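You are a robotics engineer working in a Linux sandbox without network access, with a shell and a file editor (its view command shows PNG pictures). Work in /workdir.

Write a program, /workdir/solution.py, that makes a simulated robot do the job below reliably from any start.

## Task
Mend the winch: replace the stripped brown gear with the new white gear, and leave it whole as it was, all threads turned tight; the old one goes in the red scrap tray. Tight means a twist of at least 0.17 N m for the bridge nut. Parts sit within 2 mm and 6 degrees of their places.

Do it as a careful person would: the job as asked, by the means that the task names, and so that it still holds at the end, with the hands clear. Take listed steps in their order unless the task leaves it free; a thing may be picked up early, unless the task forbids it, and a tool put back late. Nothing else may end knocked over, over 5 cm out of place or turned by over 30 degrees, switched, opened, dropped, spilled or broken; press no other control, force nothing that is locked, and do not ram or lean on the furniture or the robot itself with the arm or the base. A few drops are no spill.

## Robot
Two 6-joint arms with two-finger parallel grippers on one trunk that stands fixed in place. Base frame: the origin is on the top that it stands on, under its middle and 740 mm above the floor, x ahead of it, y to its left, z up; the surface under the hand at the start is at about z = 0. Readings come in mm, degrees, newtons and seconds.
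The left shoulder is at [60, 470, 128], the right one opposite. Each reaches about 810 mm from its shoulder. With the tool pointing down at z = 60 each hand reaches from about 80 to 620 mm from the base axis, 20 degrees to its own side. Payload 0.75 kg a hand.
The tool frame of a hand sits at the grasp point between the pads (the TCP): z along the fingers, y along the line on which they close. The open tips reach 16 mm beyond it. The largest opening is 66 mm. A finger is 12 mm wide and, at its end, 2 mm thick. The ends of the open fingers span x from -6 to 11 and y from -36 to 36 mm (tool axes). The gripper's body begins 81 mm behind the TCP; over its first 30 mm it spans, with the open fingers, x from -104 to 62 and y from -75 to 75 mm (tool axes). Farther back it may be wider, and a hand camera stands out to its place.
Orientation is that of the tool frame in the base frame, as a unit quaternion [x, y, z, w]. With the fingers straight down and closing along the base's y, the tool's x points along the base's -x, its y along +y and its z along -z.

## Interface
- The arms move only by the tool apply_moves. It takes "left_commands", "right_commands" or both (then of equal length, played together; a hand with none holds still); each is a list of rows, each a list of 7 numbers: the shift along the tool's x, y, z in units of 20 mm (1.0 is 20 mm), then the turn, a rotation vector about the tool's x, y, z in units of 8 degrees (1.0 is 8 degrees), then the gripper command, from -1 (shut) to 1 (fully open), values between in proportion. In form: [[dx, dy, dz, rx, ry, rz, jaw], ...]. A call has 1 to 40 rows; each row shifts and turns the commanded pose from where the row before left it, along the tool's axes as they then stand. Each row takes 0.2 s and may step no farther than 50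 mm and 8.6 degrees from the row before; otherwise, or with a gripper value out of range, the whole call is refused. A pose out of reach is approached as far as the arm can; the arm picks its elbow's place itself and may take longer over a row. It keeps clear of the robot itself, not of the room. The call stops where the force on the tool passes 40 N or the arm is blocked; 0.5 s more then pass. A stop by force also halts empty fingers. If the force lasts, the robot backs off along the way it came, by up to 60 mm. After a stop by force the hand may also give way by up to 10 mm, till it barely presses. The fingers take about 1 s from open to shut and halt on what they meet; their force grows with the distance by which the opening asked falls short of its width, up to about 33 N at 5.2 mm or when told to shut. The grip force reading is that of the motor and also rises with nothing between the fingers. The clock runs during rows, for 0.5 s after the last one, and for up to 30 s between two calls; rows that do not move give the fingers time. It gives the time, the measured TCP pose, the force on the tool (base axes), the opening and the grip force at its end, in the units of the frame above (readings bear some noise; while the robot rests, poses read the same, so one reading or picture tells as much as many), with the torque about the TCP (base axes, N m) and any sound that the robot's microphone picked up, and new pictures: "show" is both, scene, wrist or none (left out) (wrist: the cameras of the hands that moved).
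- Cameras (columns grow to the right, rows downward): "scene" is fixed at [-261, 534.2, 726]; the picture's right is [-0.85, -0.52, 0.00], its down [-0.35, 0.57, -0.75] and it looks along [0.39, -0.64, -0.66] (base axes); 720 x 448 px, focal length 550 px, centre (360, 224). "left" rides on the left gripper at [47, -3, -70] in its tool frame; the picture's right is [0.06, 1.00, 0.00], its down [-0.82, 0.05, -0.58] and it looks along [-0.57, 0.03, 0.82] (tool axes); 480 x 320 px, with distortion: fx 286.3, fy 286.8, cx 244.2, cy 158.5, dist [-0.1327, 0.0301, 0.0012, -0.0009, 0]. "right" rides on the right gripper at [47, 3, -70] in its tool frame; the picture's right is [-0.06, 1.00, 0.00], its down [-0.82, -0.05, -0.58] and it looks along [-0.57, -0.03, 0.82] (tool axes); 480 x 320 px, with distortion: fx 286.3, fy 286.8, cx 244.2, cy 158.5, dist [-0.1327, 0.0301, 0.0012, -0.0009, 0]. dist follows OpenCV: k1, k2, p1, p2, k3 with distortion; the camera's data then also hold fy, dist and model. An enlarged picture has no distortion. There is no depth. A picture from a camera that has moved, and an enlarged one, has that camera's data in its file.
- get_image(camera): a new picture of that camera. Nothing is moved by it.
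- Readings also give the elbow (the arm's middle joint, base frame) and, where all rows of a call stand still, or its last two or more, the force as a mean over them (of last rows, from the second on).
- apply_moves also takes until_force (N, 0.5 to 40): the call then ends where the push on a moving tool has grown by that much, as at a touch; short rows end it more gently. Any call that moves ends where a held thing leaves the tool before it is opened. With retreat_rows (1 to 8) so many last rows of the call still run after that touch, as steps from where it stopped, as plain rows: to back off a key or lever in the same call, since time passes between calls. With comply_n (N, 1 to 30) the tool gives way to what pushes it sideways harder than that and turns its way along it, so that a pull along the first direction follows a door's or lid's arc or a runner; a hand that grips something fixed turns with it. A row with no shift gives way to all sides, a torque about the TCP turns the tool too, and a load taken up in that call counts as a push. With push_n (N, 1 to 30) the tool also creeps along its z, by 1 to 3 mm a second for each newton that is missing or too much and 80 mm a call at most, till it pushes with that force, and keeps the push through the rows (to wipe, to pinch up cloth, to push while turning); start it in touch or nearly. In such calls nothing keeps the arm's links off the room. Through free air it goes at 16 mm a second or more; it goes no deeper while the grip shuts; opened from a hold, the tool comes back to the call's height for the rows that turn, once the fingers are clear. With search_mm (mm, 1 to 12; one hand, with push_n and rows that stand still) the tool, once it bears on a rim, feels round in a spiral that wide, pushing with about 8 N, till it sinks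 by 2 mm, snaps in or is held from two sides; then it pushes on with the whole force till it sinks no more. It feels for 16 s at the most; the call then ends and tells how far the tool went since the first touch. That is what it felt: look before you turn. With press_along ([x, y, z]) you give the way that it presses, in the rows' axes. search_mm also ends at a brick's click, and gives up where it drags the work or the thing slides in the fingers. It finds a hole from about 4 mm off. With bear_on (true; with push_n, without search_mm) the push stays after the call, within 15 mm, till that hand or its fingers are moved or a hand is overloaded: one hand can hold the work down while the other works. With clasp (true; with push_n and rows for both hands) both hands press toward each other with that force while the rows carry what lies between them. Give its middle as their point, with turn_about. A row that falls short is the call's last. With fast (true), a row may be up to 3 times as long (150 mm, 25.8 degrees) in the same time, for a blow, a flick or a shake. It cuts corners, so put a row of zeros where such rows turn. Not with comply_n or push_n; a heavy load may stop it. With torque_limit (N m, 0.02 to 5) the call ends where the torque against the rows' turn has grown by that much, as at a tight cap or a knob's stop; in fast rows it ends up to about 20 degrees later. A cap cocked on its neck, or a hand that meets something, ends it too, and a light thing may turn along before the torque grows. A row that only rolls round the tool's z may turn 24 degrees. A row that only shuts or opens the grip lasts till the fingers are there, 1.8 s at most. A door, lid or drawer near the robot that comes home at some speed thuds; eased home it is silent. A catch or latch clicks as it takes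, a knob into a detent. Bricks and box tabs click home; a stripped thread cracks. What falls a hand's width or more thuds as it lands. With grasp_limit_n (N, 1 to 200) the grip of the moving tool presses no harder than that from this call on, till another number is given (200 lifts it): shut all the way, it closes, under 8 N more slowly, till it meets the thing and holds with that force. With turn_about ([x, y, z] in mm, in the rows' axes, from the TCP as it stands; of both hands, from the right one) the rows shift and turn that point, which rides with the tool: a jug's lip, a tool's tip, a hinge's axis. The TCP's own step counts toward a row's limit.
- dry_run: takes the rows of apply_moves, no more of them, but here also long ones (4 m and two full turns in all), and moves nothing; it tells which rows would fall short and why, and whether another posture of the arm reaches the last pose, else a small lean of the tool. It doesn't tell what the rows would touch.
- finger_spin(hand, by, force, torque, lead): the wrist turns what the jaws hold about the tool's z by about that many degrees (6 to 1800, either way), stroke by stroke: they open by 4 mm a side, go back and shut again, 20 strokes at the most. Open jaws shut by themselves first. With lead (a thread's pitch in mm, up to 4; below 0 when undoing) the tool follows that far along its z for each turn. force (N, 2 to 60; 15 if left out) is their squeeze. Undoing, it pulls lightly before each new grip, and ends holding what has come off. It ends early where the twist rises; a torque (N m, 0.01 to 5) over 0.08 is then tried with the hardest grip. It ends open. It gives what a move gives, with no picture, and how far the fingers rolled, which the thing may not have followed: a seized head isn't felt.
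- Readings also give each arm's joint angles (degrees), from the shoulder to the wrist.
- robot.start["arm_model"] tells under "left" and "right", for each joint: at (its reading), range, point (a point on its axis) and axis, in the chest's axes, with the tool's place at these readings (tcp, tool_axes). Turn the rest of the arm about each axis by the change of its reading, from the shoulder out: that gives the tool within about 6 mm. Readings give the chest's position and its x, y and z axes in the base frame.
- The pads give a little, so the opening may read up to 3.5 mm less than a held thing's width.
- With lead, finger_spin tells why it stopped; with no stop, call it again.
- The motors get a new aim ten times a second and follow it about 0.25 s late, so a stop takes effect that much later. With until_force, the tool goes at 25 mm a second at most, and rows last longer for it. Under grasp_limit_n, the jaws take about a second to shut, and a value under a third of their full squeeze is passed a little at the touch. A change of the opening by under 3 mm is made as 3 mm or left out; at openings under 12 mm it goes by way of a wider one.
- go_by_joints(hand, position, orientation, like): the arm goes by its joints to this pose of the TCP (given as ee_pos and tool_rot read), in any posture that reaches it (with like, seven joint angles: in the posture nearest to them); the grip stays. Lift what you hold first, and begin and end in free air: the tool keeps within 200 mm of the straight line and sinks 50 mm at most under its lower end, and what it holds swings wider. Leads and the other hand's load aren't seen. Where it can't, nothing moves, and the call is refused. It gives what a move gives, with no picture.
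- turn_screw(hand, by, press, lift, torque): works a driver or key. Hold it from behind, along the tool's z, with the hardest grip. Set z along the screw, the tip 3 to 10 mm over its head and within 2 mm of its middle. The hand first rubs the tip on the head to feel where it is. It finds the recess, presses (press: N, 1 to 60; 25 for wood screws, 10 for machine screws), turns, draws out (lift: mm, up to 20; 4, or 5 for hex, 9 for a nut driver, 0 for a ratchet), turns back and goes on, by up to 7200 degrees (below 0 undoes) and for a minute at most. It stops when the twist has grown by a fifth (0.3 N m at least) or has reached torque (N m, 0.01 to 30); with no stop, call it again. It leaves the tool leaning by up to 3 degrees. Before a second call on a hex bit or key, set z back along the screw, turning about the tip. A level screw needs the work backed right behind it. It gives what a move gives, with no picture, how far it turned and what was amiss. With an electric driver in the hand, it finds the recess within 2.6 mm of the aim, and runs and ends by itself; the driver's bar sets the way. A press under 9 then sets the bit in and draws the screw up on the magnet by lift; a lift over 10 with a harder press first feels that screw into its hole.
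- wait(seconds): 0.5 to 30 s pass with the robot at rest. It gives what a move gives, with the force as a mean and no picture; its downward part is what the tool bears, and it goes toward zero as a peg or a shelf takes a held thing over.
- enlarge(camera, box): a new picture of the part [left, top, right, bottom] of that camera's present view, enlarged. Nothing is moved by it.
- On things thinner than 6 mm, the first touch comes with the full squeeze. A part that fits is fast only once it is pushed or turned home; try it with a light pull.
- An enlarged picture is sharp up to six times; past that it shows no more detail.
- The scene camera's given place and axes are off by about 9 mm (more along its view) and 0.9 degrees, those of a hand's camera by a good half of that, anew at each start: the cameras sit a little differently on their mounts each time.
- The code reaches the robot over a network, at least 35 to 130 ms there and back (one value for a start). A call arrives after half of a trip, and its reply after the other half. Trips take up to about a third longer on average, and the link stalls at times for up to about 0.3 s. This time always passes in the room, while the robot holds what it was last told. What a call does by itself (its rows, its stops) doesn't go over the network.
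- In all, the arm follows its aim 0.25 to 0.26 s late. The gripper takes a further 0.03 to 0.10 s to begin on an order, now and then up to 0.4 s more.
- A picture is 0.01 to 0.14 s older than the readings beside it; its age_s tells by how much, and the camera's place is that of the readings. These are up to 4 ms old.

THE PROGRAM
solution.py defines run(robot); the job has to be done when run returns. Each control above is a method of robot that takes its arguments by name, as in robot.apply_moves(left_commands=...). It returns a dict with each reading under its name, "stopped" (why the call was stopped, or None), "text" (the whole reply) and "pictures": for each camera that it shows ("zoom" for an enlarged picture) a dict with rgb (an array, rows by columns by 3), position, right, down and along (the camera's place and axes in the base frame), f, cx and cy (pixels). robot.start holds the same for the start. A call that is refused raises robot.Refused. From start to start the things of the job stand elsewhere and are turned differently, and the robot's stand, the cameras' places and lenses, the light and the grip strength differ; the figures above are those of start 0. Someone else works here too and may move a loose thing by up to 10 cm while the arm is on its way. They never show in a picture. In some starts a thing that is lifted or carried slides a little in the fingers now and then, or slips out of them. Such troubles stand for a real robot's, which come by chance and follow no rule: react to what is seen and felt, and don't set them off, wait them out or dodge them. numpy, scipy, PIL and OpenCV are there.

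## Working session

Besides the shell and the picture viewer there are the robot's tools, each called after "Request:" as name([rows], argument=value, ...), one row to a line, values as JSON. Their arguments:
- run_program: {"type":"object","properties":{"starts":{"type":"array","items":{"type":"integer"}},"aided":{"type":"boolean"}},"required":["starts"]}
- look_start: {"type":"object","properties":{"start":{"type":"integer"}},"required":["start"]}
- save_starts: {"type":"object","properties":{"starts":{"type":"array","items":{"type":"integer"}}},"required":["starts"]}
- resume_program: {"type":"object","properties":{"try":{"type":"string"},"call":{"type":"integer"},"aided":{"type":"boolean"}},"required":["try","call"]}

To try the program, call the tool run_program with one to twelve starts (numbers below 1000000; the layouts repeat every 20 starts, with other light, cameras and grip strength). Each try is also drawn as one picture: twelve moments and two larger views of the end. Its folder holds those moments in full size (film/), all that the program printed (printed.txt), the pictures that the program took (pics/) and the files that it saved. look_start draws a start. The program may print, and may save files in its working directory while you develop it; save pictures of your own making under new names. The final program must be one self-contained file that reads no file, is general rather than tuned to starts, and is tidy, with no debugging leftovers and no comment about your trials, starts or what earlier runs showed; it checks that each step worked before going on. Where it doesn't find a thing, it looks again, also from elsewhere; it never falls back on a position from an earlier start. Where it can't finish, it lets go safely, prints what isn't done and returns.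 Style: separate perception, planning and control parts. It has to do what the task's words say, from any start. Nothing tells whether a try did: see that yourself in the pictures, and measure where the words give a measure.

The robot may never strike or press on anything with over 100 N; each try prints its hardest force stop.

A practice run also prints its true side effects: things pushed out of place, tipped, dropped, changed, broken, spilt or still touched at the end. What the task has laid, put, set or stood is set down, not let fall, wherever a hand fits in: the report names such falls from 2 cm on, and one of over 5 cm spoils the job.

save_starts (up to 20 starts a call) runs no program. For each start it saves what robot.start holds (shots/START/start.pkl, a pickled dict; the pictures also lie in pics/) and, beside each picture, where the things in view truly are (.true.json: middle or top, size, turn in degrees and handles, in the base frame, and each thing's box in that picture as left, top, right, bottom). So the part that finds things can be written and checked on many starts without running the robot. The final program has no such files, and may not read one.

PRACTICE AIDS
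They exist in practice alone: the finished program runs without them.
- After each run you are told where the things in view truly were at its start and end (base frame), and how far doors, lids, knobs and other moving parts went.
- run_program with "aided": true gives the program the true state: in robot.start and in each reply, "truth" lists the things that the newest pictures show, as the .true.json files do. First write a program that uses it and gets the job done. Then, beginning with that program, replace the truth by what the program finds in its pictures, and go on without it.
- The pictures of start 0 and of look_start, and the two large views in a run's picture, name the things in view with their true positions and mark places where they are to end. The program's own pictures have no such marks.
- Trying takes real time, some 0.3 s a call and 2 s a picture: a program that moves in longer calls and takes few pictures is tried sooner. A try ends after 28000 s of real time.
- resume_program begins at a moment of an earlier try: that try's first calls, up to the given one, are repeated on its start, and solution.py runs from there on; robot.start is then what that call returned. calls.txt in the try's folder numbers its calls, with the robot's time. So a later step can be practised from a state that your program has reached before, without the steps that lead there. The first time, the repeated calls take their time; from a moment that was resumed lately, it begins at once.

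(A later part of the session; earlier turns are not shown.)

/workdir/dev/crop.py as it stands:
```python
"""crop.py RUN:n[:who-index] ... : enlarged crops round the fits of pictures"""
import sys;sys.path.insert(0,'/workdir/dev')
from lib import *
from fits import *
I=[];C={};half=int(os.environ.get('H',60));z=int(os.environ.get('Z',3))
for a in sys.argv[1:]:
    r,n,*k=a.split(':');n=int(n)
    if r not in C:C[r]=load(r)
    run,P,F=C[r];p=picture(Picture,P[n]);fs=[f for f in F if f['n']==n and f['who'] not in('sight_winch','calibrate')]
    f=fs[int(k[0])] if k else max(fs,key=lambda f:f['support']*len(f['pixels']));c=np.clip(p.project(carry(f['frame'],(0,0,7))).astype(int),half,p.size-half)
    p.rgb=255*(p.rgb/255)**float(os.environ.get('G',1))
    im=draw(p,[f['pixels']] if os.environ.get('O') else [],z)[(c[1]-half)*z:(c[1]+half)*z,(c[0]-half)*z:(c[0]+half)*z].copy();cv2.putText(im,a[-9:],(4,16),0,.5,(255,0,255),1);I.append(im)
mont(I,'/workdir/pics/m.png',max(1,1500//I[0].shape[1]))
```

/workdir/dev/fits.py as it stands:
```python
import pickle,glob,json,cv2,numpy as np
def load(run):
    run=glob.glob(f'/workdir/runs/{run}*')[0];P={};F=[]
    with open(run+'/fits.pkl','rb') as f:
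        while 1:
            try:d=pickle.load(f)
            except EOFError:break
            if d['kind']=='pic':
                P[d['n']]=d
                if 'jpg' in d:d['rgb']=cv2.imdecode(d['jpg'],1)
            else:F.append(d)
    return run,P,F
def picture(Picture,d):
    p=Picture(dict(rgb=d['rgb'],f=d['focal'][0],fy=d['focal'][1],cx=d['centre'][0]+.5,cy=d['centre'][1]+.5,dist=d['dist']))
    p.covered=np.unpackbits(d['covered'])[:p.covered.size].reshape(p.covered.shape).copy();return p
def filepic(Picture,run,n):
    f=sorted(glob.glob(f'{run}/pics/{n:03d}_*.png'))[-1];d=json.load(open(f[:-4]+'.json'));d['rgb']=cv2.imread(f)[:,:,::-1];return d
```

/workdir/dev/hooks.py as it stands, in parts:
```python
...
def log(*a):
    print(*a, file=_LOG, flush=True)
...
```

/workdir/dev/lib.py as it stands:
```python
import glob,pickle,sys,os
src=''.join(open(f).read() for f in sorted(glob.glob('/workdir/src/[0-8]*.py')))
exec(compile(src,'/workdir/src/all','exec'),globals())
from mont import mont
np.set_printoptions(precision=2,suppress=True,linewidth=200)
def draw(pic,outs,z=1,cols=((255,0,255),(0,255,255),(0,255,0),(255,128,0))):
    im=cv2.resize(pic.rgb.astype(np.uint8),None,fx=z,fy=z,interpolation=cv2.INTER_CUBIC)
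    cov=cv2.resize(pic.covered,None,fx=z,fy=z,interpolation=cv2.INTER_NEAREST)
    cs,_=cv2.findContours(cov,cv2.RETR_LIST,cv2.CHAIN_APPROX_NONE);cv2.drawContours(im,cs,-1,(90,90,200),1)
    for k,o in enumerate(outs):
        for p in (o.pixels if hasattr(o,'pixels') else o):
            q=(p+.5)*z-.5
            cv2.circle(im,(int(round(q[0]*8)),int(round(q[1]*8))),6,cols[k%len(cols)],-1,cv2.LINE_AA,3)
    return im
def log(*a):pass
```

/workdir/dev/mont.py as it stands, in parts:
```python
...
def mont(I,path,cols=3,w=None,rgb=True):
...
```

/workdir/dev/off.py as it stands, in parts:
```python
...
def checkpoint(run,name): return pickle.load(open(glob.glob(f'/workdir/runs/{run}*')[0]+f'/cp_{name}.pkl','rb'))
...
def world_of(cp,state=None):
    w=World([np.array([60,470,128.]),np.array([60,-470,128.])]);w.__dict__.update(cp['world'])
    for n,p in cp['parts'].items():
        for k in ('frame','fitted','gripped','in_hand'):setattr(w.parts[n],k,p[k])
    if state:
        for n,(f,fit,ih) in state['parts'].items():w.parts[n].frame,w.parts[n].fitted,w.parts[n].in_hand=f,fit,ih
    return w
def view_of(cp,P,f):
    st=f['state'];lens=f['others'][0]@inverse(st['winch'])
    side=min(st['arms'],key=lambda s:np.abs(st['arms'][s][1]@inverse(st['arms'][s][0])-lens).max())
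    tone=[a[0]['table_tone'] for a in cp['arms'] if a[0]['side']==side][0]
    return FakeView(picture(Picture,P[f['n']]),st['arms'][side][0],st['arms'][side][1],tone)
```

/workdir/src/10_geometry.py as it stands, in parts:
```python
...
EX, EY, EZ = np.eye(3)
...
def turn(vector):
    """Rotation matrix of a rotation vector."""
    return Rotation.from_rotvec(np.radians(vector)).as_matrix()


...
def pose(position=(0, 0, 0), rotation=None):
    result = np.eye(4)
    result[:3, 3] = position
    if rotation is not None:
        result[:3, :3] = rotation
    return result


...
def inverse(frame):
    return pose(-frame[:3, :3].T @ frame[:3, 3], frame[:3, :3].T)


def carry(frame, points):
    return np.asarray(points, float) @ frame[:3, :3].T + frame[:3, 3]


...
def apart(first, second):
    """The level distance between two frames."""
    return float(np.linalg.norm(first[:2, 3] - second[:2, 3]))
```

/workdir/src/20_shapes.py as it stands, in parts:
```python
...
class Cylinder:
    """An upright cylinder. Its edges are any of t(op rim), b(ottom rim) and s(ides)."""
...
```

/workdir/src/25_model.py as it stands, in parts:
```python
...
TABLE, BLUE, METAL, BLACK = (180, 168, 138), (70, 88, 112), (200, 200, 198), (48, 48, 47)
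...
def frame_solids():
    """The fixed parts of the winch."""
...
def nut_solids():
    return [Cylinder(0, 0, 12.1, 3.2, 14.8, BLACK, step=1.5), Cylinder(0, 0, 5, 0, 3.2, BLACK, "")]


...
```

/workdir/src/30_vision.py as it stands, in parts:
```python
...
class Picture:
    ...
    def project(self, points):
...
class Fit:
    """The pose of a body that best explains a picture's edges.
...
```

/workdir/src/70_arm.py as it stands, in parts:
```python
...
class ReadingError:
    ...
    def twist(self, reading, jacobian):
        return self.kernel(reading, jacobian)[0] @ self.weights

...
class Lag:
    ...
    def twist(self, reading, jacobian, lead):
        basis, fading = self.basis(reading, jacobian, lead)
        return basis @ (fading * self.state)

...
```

```bash
cd /workdir; grep -nE "fit#[0-9]+ fit_part|fallen|merit|SETBACK|^== |TRUTH bridge nut" runs/030_start123/log.txt | sed -n '/DROP/,$p;1,400p' | cut -c1-150 | awk '/far nut slipped/{f=1} f' | head -75
```

```text
270:SETBACK the far nut slipped out of the fingers
272:== back_off
273:== locate far nut
274:== inspect far nut 
278:    fit#30 fit_part n=90 sup=0.01 [ 1.4 -2.6  0.6  0.1  0.   0. ] sd [1.79 1.95 2.89 1.   1.   3.  ]
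279:   merit far nut 0.01 [ 151.  -156.2    0.6] 0.1 146
280:    fit#30 fit_part n=91 sup=0.84 [ 0.8 -3.7 -1.4 -0.3  0.  -0. ] sd [0.46 1.44 1.69 0.94 0.91 3.  ]
281:   merit far nut 1.06 [179.8 -62.7  -1.4] 0.3 0
282:    fit#30 fit_part n=34 sup=1.00 [ 1.8  6.   3.7  0.  -0.2  0. ] sd [1.14 2.82 1.57 0.98 0.94 3.  ]
283:   merit far nut 1.0 [234.8  28.   83.5] 0.2 0
284:    fit#30 fit_part n=0 sup=0.00 [0. 0. 0. 0. 0. 0.] sd [4. 4. 3. 1. 1. 3.]
285:   merit far nut 0.0 [287.  163.    3.8] 0.0 0
287:== take_off far nut
289:== take_hold 
293:    fit#31 fit_part n=90 sup=0.52 [ 2.2 -1.  -0.3  0.1  0.   0. ] sd [0.67 0.22 1.79 0.67 0.68 1.5 ]
294:   merit far nut 0.69 [182.  -63.8  -1.8] 0.2 0
297:    fit#32 fit_part n=88 sup=0.49 [-1.1  0.1 -1.6  0.4 -0.   0. ] sd [0.35 0.16 1.17 0.63 0.65 1.5 ]
298:   merit far nut 0.69 [180.9 -63.7  -3.4] 0.2 0
301:    fit#33 fit_part n=88 sup=0.45 [ 1.   0.7 -0.2  0.5 -0.2  0. ] sd [0.43 0.15 1.15 0.63 0.65 1.5 ]
302:   merit far nut 0.64 [181.9 -63.1  -3.6] 0.7 0
304:    fit#33 fit_part n=88 sup=0.45 [ 1.2  0.9 -1.2  0.7 -0.4 -0. ] sd [0.48 0.17 1.33 0.82 0.84 3.  ]
305:   merit far nut 0.64 [182.1 -62.9  -4.7] 0.8 0
306:    fit#33 fit_part n=18 sup=0.50 [-1.6  2.2  0.3 -0.  -0.   0. ] sd [2.76 2.21 1.5  0.99 0.98 3.  ]
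307:   merit far nut 0.62 [267.4  48.2  29.3] 0.0 0
308:    fit#33 fit_part n=88 sup=0.45 [ 2.6  2.1 -2.5  0.8 -0.4  0. ] sd [0.47 0.17 1.28 0.81 0.85 3.  ]
309:   merit far nut 0.63 [181.6 -62.9  -2.5] 0.9 0
310:    fit#33 fit_part n=20 sup=0.35 [-2.1 -0.1 -2.3  0.  -0.   0. ] sd [2.66 2.78 1.47 0.99 0.99 3.  ]
311:   merit far nut 0.52 [308.9 141.9  -2.3] 0.1 0
312:SETBACK the far nut is not seen where it should be
314:== back_off
316:== locate far nut
317:== inspect far nut 
321:    fit#34 fit_part n=90 sup=0.67 [-2.6 -2.6  3.7 -0.2 -0.  -0. ] sd [0.29 0.71 1.8  0.95 0.89 3.  ]
322:   merit far nut 0.9 [178.4 -66.4   0.3] 0.2 0
323:    fit#34 fit_part n=90 sup=0.67 [-0.8 -2.   2.4 -0.2 -0.1  0. ] sd [0.28 0.69 1.77 0.94 0.88 3.  ]
324:   merit far nut 0.89 [178.2 -67.    2.4] 0.3 0
325:    fit#34 fit_part n=26 sup=0.46 [-1.2  0.9 -0.3 -0.1 -0.   0. ] sd [1.4  0.55 2.72 0.99 0.99 3.  ]
326:   merit far nut 0.4 [ 249.8 -163.1    1.5] 0.1 0
327:    fit#34 fit_part n=0 sup=0.00 [0. 0. 0. 0. 0. 0.] sd [4. 4. 3. 1. 1. 3.]
328:   merit far nut 0.0 [290.  148.    3.8] 0.0 0
337:    fit#35 fit_part n=91 sup=0.67 [-1.4 -0.2 -0.8  7.1  6.1  0. ] sd [0.27 1.29 0.46 1.   1.26 2.99]
338:   merit far nut 0.93 [176.1 -72.    5.6] 41.2 -11
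339:    fit#36 fit_part n=91 sup=0.74 [ 1.   0.5  0.3 -4.3 -8.  -0.2] sd [0.65 1.08 0.57 1.33 1.38 2.99]
340:   merit far nut 0.98 [177.2 -71.6   5.3] 43.4 -5
341:    fit#37 fit_part n=91 sup=0.81 [ 0.   0.5 -0.2 -1.3  1.4  0. ] sd [0.34 1.18 0.54 1.18 1.3  3.  ]
342:   merit far nut 1.08 [177.2 -71.3   4.8] 44.9 -6
343:   fallen far nut 3 0.98 [177.2 -71.3   4.8] [17. 69. 71.] 44.9
344:== take_off far nut
346:== take_hold 
351:    fit#38 fit_part n=91 sup=0.79 [ 0.   0.3 -0.3 -1.  -3.  -0.1] sd [0.48 1.15 0.51 1.23 1.3  3.  ]
352:   merit far nut 1.04 [178.  -71.3   3.9] 45.4 -4
353:   fallen far nut 1 0.94 [178.  -71.3   3.9] [12. 70. 70.] 45.4
357:    fit#39 fit_part n=91 sup=0.45 [-0.7  1.4 -0.7 -2.2 -4.4 -0. ] sd [0.68 0.79 0.67 1.76 1.56 3.  ]
358:   merit far nut 0.63 [180.4 -70.3   2.9] 47.2 -1
359:   fallen far nut 1 0.7 [181.3 -70.8   4.3] [12. 70. 70.] 45.4
363:    fit#40 fit_part n=90 sup=0.42 [-0.4 -1.7 -3.   3.5 -0.6 -0. ] sd [0.7  0.67 0.46 0.79 1.11 3.  ]
364:   merit far nut 0.57 [183.7 -74.7   4.4] 41.8 -4
365:   fallen far nut 1 0.65 [184.4 -71.5   5.3] [12. 70. 70.] 45.4
367:    fit#40 fit_part n=89 sup=0.47 [ 1.   2.2 -1.7 -0.2  0.1 -0. ] sd [0.57 0.19 1.03 0.79 0.85 3.  ]
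368:   merit far nut 0.66 [183.3 -63.4  -3.7] 0.2 -4
369:    fit#40 fit_part n=46 sup=0.30 [-4.1 -0.1 -2.4  0.1 -0.1 -0. ] sd [1.   2.31 1.6  0.98 0.93 3.  ]
370:   merit far nut 0.62 [177.9  84.9  -2.4] 0.1 0
371:    fit#40 fit_part n=38 sup=0.42 [ 3.1 -0.4  1.5  0.2  0.2 -0. ] sd [1.53 0.41 2.36 0.94 0.9  3.  ]
372:   merit far nut 0.5 [203.1 -65.4   1.5] 0.3 0
373:    fit#40 fit_part n=3 sup=0.00 [0. 0. 0. 0. 0. 0.] sd [4. 4. 3. 1. 1. 3.]
374:   merit far nut 0.0 [281.  64.  -0.] 0.0 0
375:SETBACK the far nut is not seen where it should be
377:== back_off
379:== locate far nut
380:== inspect far nut 
384:    fit#41 fit_part n=89 sup=0.73 [-3.7 -1.5  2.7 -0.3  0.1 -0. ] sd [0.26 0.78 1.73 0.94 0.88 3.  ]
385:   merit far nut 0.96 [178.3 -66.8   0.7] 0.3 -4
386:    fit#41 fit_part n=90 sup=0.73 [-0.7 -5.1  1.6 -0.2  0.1 -0. ] sd [0.29 0.76 1.72 0.94 0.87 3.  ]
387:   merit far nut 0.96 [178.3 -67.1   1.6] 0.2 0
388:    fit#41 fit_part n=58 sup=0.52 [ 0.3  3.6  1.2 -0.3  0.1 -0. ] sd [1.11 0.32 2.65 0.93 0.94 3.  ]
```

```bash
cd /workdir; G=0.6 H=55 Z=3 O=1 python3 dev/crop.py 030_start123:30:1 030_start123:31 030_start123:32 030_start123:33 030_start123:35 030_start123:36 030_start123:37 030_start123:39
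```

```text
(no output)
```

View /workdir/pics/m.png

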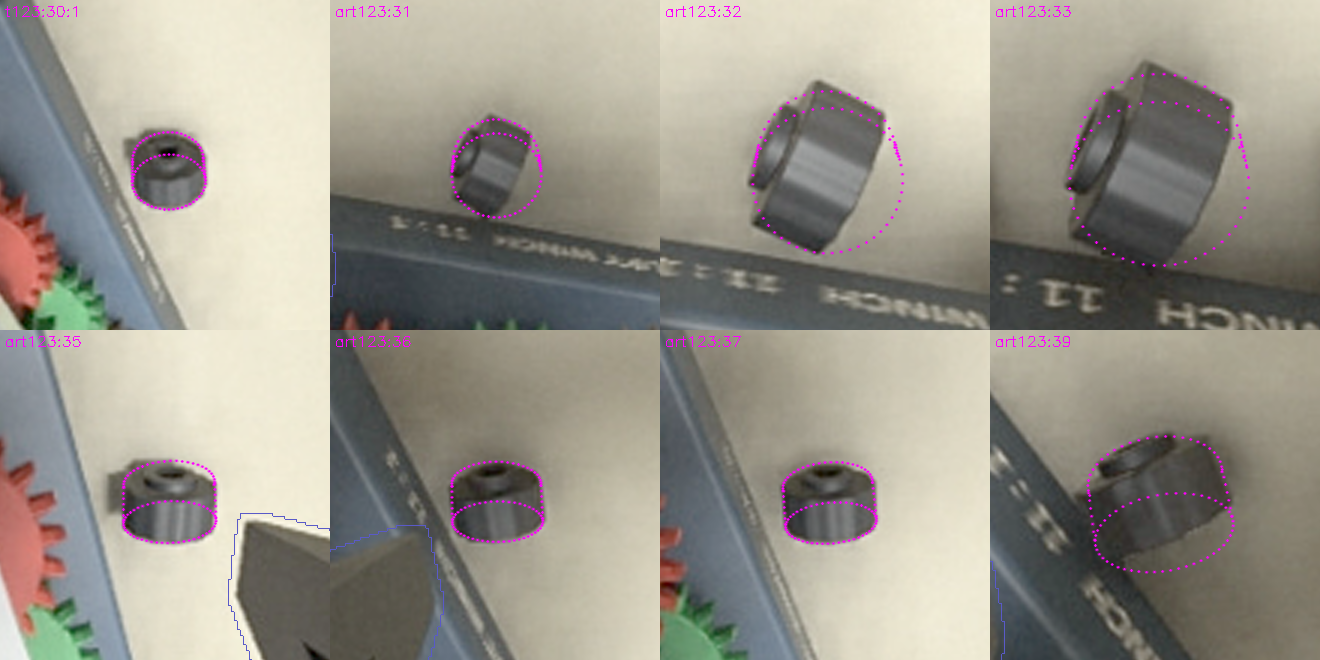

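```bash
cd /workdir; for r in runs/02[2-9]* runs/030*; do n=$(grep -c "SETBACK.*slipped" $r/log.txt 2>/dev/null); d=$(grep -c "^DROP" $r/log.txt 2>/dev/null); echo "$(basename $r) slips=$n drops=$d $(grep 'SETBACK.*slipped' $r/log.txt 2>/dev/null | sed 's/SETBACK the //; s/ slipped.*//' | tr '\n' ',' | cut -c1-80)"; done
```

```text
022_start24 slips=0 drops=0 
022_start25 slips=0 drops=0 
022_start27 slips=0 drops=0 
023_start45 slips=0 drops=0 
023_start53 slips=0 drops=0 
023_start65 slips=0 drops=0 
023_start73 slips=0 drops=0 
023_start85 slips=0 drops=0 
024_start45 slips=0 drops=0 
024_start73 slips=0 drops=0 
024_start85 slips=0 drops=0 
026_start100 slips=0 drops=0 
026_start101 slips=1 drops=0 red gear,
026_start102 slips=0 drops=0 
026_start103 slips=0 drops=0 
026_start104 slips=0 drops=0 
026_start105 slips=2 drops=0 red gear,white gear,
026_start106 slips=0 drops=0 
026_start107 slips=0 drops=0 
026_start108 slips=0 drops=0 
026_start109 slips=0 drops=0 
026_start110 slips=0 drops=0 
026_start111 slips=0 drops=0 
027_start112 slips= drops= 
027_start113 slips= drops= 
028_start112 slips=0 drops=0 
028_start113 slips=0 drops=0 
028_start114 slips=0 drops=0 
028_start115 slips=0 drops=0 
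028_start116 slips=0 drops=0 
028_start117 slips=0 drops=0 
028_start118 slips=0 drops=0 
028_start119 slips=1 drops=0 bridge,
028_start120 slips=0 drops=0 
028_start121 slips=0 drops=0 
028_start122 slips=0 drops=0 
028_start123 slips=0 drops=0 
029_start106 slips=0 drops=0 
029_start112 slips=0 drops=0 
029_start113 slips=0 drops=0 
029_start121 slips=0 drops=0 
030_start113 slips=7 drops=7 drum,far nut,near nut,bridge,bridge,red gear,green gear,
030_start121 slips=1 drops=1 drum,
030_start123 slips=2 drops=2 drum,far nut,
```

```bash
cd /workdir; cat > dev/hole1.py <<'E'
import sys;sys.path.insert(0,'/workdir/dev')
from off import *
def nut(rh,top=15.01):return [Cylinder(0,0,12.1,3.2,14.8,BLACK,step=1.5),Cylinder(0,0,6.7,0,3.2,BLACK,"b",1.0),Cylinder(0,0,rh,-0.01,top,(15,15,15),"tb",1.0)]
def own(f,i):
    w=f.weight[f.outline.owner==i];return (len(w),round(float(np.mean(w>.15)),2) if len(w) else np.nan)
I=[]
for r in ('030_start113','028_start121'):
    run,P,F=load(r);seen=set()
    for f in F:
        if f['who'] not in('sight_held','<genexpr>') or f['n'] in seen:continue
        held=[a[5] for a in f['state']['arms'].values() if a[5]]
        if not held or 'nut' not in held[0]:continue
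        seen.add(f['n'])
        if len(seen)%4:continue
        p=picture(Picture,P[f['n']]);o=[(frame_solids(),f['others'][0])]
        a=Fit(p,nut_solids(),f['guess'],f['pivot'],f['sigma'],o)
        b=Fit(p,nut(3.4),f['guess'],f['pivot'],f['sigma'],o)
        print(r,f['n'],held[0],a.count,round(a.support,2),a.twist[:3],'|',b.count,round(b.support,2),own(b,1),own(b,2),b.twist[:3])
        if len(I)<8 and len(seen)%8==0:
            c=np.clip(p.project(carry(b.frame,(0,0,7))).astype(int),60,p.size-60);p.rgb=255*(p.rgb/255)**.6
            I.append(draw(p,[b.outline.pixels],3)[(c[1]-60)*3:(c[1]+60)*3,(c[0]-60)*3:(c[0]+60)*3].copy())
mont(I,'/workdir/pics/m.png',4)
E
python3 dev/hole1.py
```

```text
030_start113 32 far nut 51 0.67 [-0.04  0.04  0.63] | 69 0.61 (0, nan) (18, 0.5) [0.03 0.05 0.68]
030_start113 44 near nut 53 0.83 [-0.64 -0.    0.34] | 71 0.77 (0, nan) (18, 0.72) [-0.59 -0.03  0.44]
030_start113 48 near nut 51 0.76 [-0.41  0.06  0.49] | 69 0.68 (0, nan) (18, 0.5) [-0.29  0.01  0.45]
030_start113 205 near nut 51 0.84 [-0.39  0.18  0.04] | 69 0.71 (0, nan) (18, 0.33) [-0.39  0.18 -0.02]
030_start113 209 near nut 51 0.94 [-0.54  0.31  0.34] | 69 0.84 (0, nan) (18, 0.5) [-0.55  0.31  0.43]
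030_start113 218 near nut 51 0.84 [-0.39  0.21  0.13] | 69 0.67 (0, nan) (18, 0.17) [-0.39  0.24  0.09]
030_start113 222 near nut 51 0.94 [-0.52  0.29  0.42] | 69 0.83 (0, nan) (18, 0.5) [-0.55  0.26  0.49]
030_start113 231 near nut 52 0.79 [-0.11  0.21  0.76] | 70 0.66 (0, nan) (18, 0.28) [-0.1   0.17  0.76]
030_start113 240 near nut 51 0.78 [-0.01  0.26 -0.07] | 69 0.61 (0, nan) (18, 0.22) [-0.05  0.28 -0.02]
030_start113 244 near nut 51 0.96 [-0.3   0.31  0.37] | 70 0.8 (0, nan) (18, 0.44) [-0.32  0.24  0.46]
030_start113 254 near nut 52 0.77 [-0.99  0.23 -0.26] | 69 0.7 (0, nan) (18, 0.44) [-0.98  0.25 -0.27]
030_start113 258 near nut 53 0.87 [-1.3   0.21  0.08] | 70 0.81 (0, nan) (18, 0.67) [-1.32  0.28  0.06]
030_start113 268 near nut 53 0.77 [-0.5   0.31  0.22] | 71 0.66 (0, nan) (18, 0.28) [-0.46  0.31  0.21]
030_start113 272 near nut 53 0.77 [-0.43  0.26  0.14] | 71 0.66 (0, nan) (18, 0.22) [-0.44  0.3   0.12]
030_start113 276 near nut 51 0.78 [-0.33  0.13  0.07] | 69 0.67 (0, nan) (18, 0.33) [-0.34  0.14  0.05]
030_start113 286 near nut 51 0.82 [-0.12  0.25 -0.29] | 71 0.66 (0, nan) (18, 0.17) [-0.15  0.34 -0.28]
030_start113 290 near nut 53 0.77 [-0.22  0.3  -0.09] | 71 0.65 (0, nan) (18, 0.28) [-0.23  0.31 -0.08]
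030_start113 294 near nut 53 0.87 [-0.44  0.25  0.16] | 71 0.69 (0, nan) (18, 0.17) [-0.43  0.27  0.1 ]
030_start113 303 near nut 53 0.7 [0.28 0.17 0.05] | 70 0.64 (0, nan) (18, 0.33) [0.25 0.15 0.11]
030_start113 307 near nut 53 0.7 [0.32 0.16 0.01] | 71 0.61 (0, nan) (18, 0.28) [0.3  0.13 0.06]
030_start113 311 near nut 53 0.77 [0.23 0.21 0.08] | 70 0.66 (0, nan) (18, 0.22) [0.17 0.26 0.19]
030_start113 320 near nut 52 0.81 [0.71 0.18 1.84] | 70 0.7 (0, nan) (18, 0.56) [0.76 0.21 1.57]
030_start113 324 near nut 52 0.87 [0.61 0.18 2.38] | 70 0.74 (0, nan) (18, 0.44) [0.58 0.11 2.52]
030_start113 333 near nut 52 0.73 [ 0.17  0.22 -0.03] | 69 0.62 (0, nan) (18, 0.22) [ 0.15  0.27 -0.  ]
030_start113 337 near nut 51 0.98 [-0.01  0.35  0.34] | 69 0.81 (0, nan) (18, 0.39) [-0.03  0.31  0.41]
030_start113 346 near nut 51 0.88 [-0.17  0.18  0.04] | 70 0.71 (0, nan) (18, 0.28) [-0.18  0.17  0.  ]
030_start113 355 near nut 51 0.75 [-0.31 -0.04  0.36] | 69 0.61 (0, nan) (18, 0.22) [-0.31 -0.01  0.31]
028_start121 23 near nut 53 0.87 [-0.1  -0.21  1.17] | 71 0.77 (0, nan) (18, 0.39) [-0.09 -0.25  1.13]
```

View /workdir/pics/m.png

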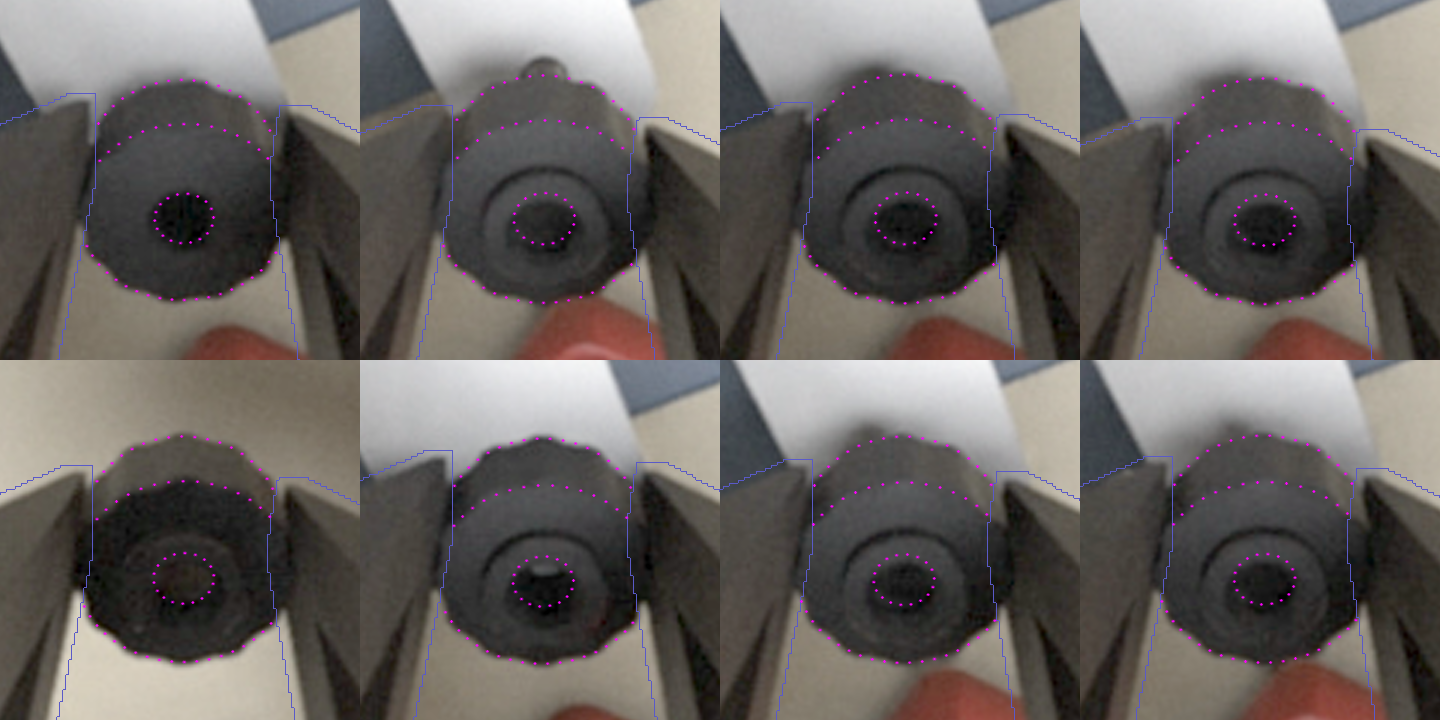

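```bash
cd /workdir; cat > dev/twin2.py <<'E'
import sys;sys.path.insert(0,'/workdir/dev')
from off import *
flip=pose((0,0,18),turn(180*EX))
A=[Cylinder(0,0,12.1,3.2,14.8,BLACK,step=1.5),Cylinder(0,0,6.7,0,3.2,BLACK,"b",1.0)]
B=A+[Cylinder(0,0,3.4,-0.01,15.01,(15,15,15),"tb",1.0)]
def show(p,fr,n):
    o=[]
    for S in (A,B):
        a,b=[Fit(p,S,g,g,[2,2,2,1,1,1]) for g in(fr,fr@flip)]
        w=b.weight[b.outline.owner==1]
        o.append(f"{a.support:.2f} {b.support:.2f} col {np.mean(w>.15):.2f} d{b.count*(b.support-.25)-a.count*(a.support-.25):5.0f}")
    print(n,round(np.linalg.norm(fr[:3,3])),*o,sep=' | ')
run,P,F=load('030_start113')
for n in (34,35,36,37,62,63,64,65,201,202,203,211,212,213):
    f=max([f for f in F if f['n']==n and f['who']=='fit_part'],key=lambda f:f['support']*len(f['pixels']));show(picture(Picture,P[n]),f['frame'],n)
print()
for r in ('028_start113','028_start121'):
    run,P,F=load(r);cp=checkpoint(r,'survey')
    for f in F:
        if f['who']!='fit_part':continue
        w=world_of(cp,f['state']);v=view_of(cp,P,f);g=inverse(v.lens)@f['guess']
        if not [p for p in w.parts.values() if p.threaded and p.frame is not None and apart(p.frame,g)<1e-3]:continue
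        show(v.picture,f['frame'],f['n'])
E
python3 dev/twin2.py
```

```text
34 | 235 | 0.96 0.74 col 0.28 d    2 | 0.95 0.81 col 0.44 d    8
35 | 241 | 0.97 0.83 col 0.53 d   12 | 0.97 0.83 col 0.51 d   11
36 | 142 | 0.84 0.80 col 0.84 d   20 | 0.81 0.74 col 0.77 d   13
37 | 118 | 0.86 0.80 col 0.79 d   18 | 0.77 0.82 col 0.84 d   29
62 | 248 | 0.99 0.77 col 0.35 d    2 | 0.98 0.78 col 0.30 d    1
63 | 247 | 0.91 0.77 col 0.40 d    9 | 0.93 0.77 col 0.37 d    5
64 | 152 | 0.85 0.83 col 0.74 d   22 | 0.88 0.79 col 0.70 d   12
65 | 125 | 0.92 0.82 col 0.67 d   15 | 0.87 0.83 col 0.79 d   20
201 | 246 | 0.97 0.80 col 0.44 d    8 | 0.94 0.81 col 0.44 d   10
202 | 151 | 0.92 0.85 col 0.67 d   20 | 0.94 0.83 col 0.65 d   13
203 | 124 | 0.90 0.79 col 0.53 d   14 | 0.81 0.82 col 0.58 d   26
211 | 251 | 0.97 0.81 col 0.49 d   10 | 0.96 0.83 col 0.49 d   11
212 | 250 | 0.97 0.80 col 0.47 d    9 | 0.95 0.83 col 0.44 d   11
213 | 150 | 0.90 0.92 col 0.88 d   30 | 0.89 0.87 col 0.81 d   25

19 | 123 | 0.83 0.55 col 0.02 d  -12 | 0.71 0.54 col 0.02 d   -6
24 | 132 | 0.84 0.58 col 0.09 d  -10 | 0.79 0.55 col 0.07 d  -13
19 | 126 | 0.88 0.59 col 0.00 d  -11 | 0.79 0.54 col 0.00 d  -14
24 | 125 | 0.88 0.59 col 0.00 d  -11 | 0.89 0.54 col 0.00 d  -24
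```

```bash
cd /workdir; cat > dev/merit2.py <<'E'
import sys,glob,re,numpy as np
D={}
for r in sorted(sum([glob.glob(f'/workdir/runs/{a}*') for a in sys.argv[1:]],[])):
    L=open(r+'/log.txt').read().split('\n');S=[]
    for i,l in enumerate(L):
        m=re.match(r'\s+fit#(\d+) \S+ n=(\d+) sup=(\S+)',l)
        if m:S.append((int(m.group(2)),float(m.group(3))))
        m=re.match(r'   merit (.*?) ([\d.]+) \[',l)
        if m:
            n,s=max(S[-2:],key=lambda a:a[0]*(2*a[1]-1)) if m.group(1)=='bridge' else S[-1];mer=float(m.group(2))
            if mer>0.66:D.setdefault((m.group(1).split()[-1] if 'nut' in m.group(1) else m.group(1),'pins' if L[i+1].startswith('   fitted') else 'loose'),[]).append((s,(mer-s*min(1,n/30))/.4,n,mer))
for k in sorted(D):
    a=np.array(D[k]);print(k,len(a),'sup',np.percentile(a[:,0],[0,10,50]).round(2),'col',np.percentile(a[:,1],[0,10,50]).round(2),'n',np.percentile(a[:,2],[0,50]),'merit',np.percentile(a[:,3],[0,10,50]).round(2))
E
python3 dev/merit2.py 029
```

```text
('bridge', 'loose') 13 sup [0.98 0.99 1.  ] col [0.8 0.8 0.8] n [132. 140.] merit [1.3  1.31 1.32]
('bridge', 'pins') 3 sup [0.94 0.95 0.98] col [0.6  0.62 0.73] n [125. 127.] merit [1.22 1.23 1.26]
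('brown gear', 'loose') 7 sup [0.66 0.76 0.89] col [0.75 0.75 0.8 ] n [152. 158.] merit [0.98 1.08 1.19]
('drum', 'loose') 14 sup [0.87 0.89 0.94] col [0.8 0.8 0.8] n [138. 142.] merit [1.19 1.21 1.25]
('drum', 'pins') 3 sup [0.92 0.92 0.94] col [0.8 0.8 0.8] n [135. 142.] merit [1.24 1.24 1.26]
('green gear', 'loose') 15 sup [0.75 0.83 0.87] col [0.8 0.8 0.8] n [134. 138.] merit [1.07 1.15 1.19]
('green gear', 'pins') 3 sup [0.75 0.77 0.83] col [0.8 0.8 0.8] n [134. 138.] merit [1.07 1.09 1.15]
('nut', 'loose') 55 sup [0.75 0.8  0.89] col [0.3 0.8 0.8] n [87. 88.] merit [1.   1.11 1.21]
('nut', 'pins') 6 sup [0.68 0.71 0.76] col [0.03 0.09 0.19] n [88. 88.] merit [0.74 0.8  0.88]
('red gear', 'loose') 20 sup [0.76 0.79 0.82] col [0.8 0.8 0.8] n [145.  152.5] merit [1.08 1.11 1.13]
('red gear', 'pins') 3 sup [0.82 0.82 0.84] col [0.8 0.8 0.8] n [148. 153.] merit [1.14 1.14 1.16]
('white gear', 'loose') 24 sup [0.57 0.66 0.82] col [0.15 0.36 0.69] n [ 23. 158.] merit [0.71 0.92 1.07]
('white gear', 'pins') 3 sup [0.83 0.84 0.86] col [0.48 0.5  0.58] n [158. 158.] merit [1.06 1.07 1.11]
```

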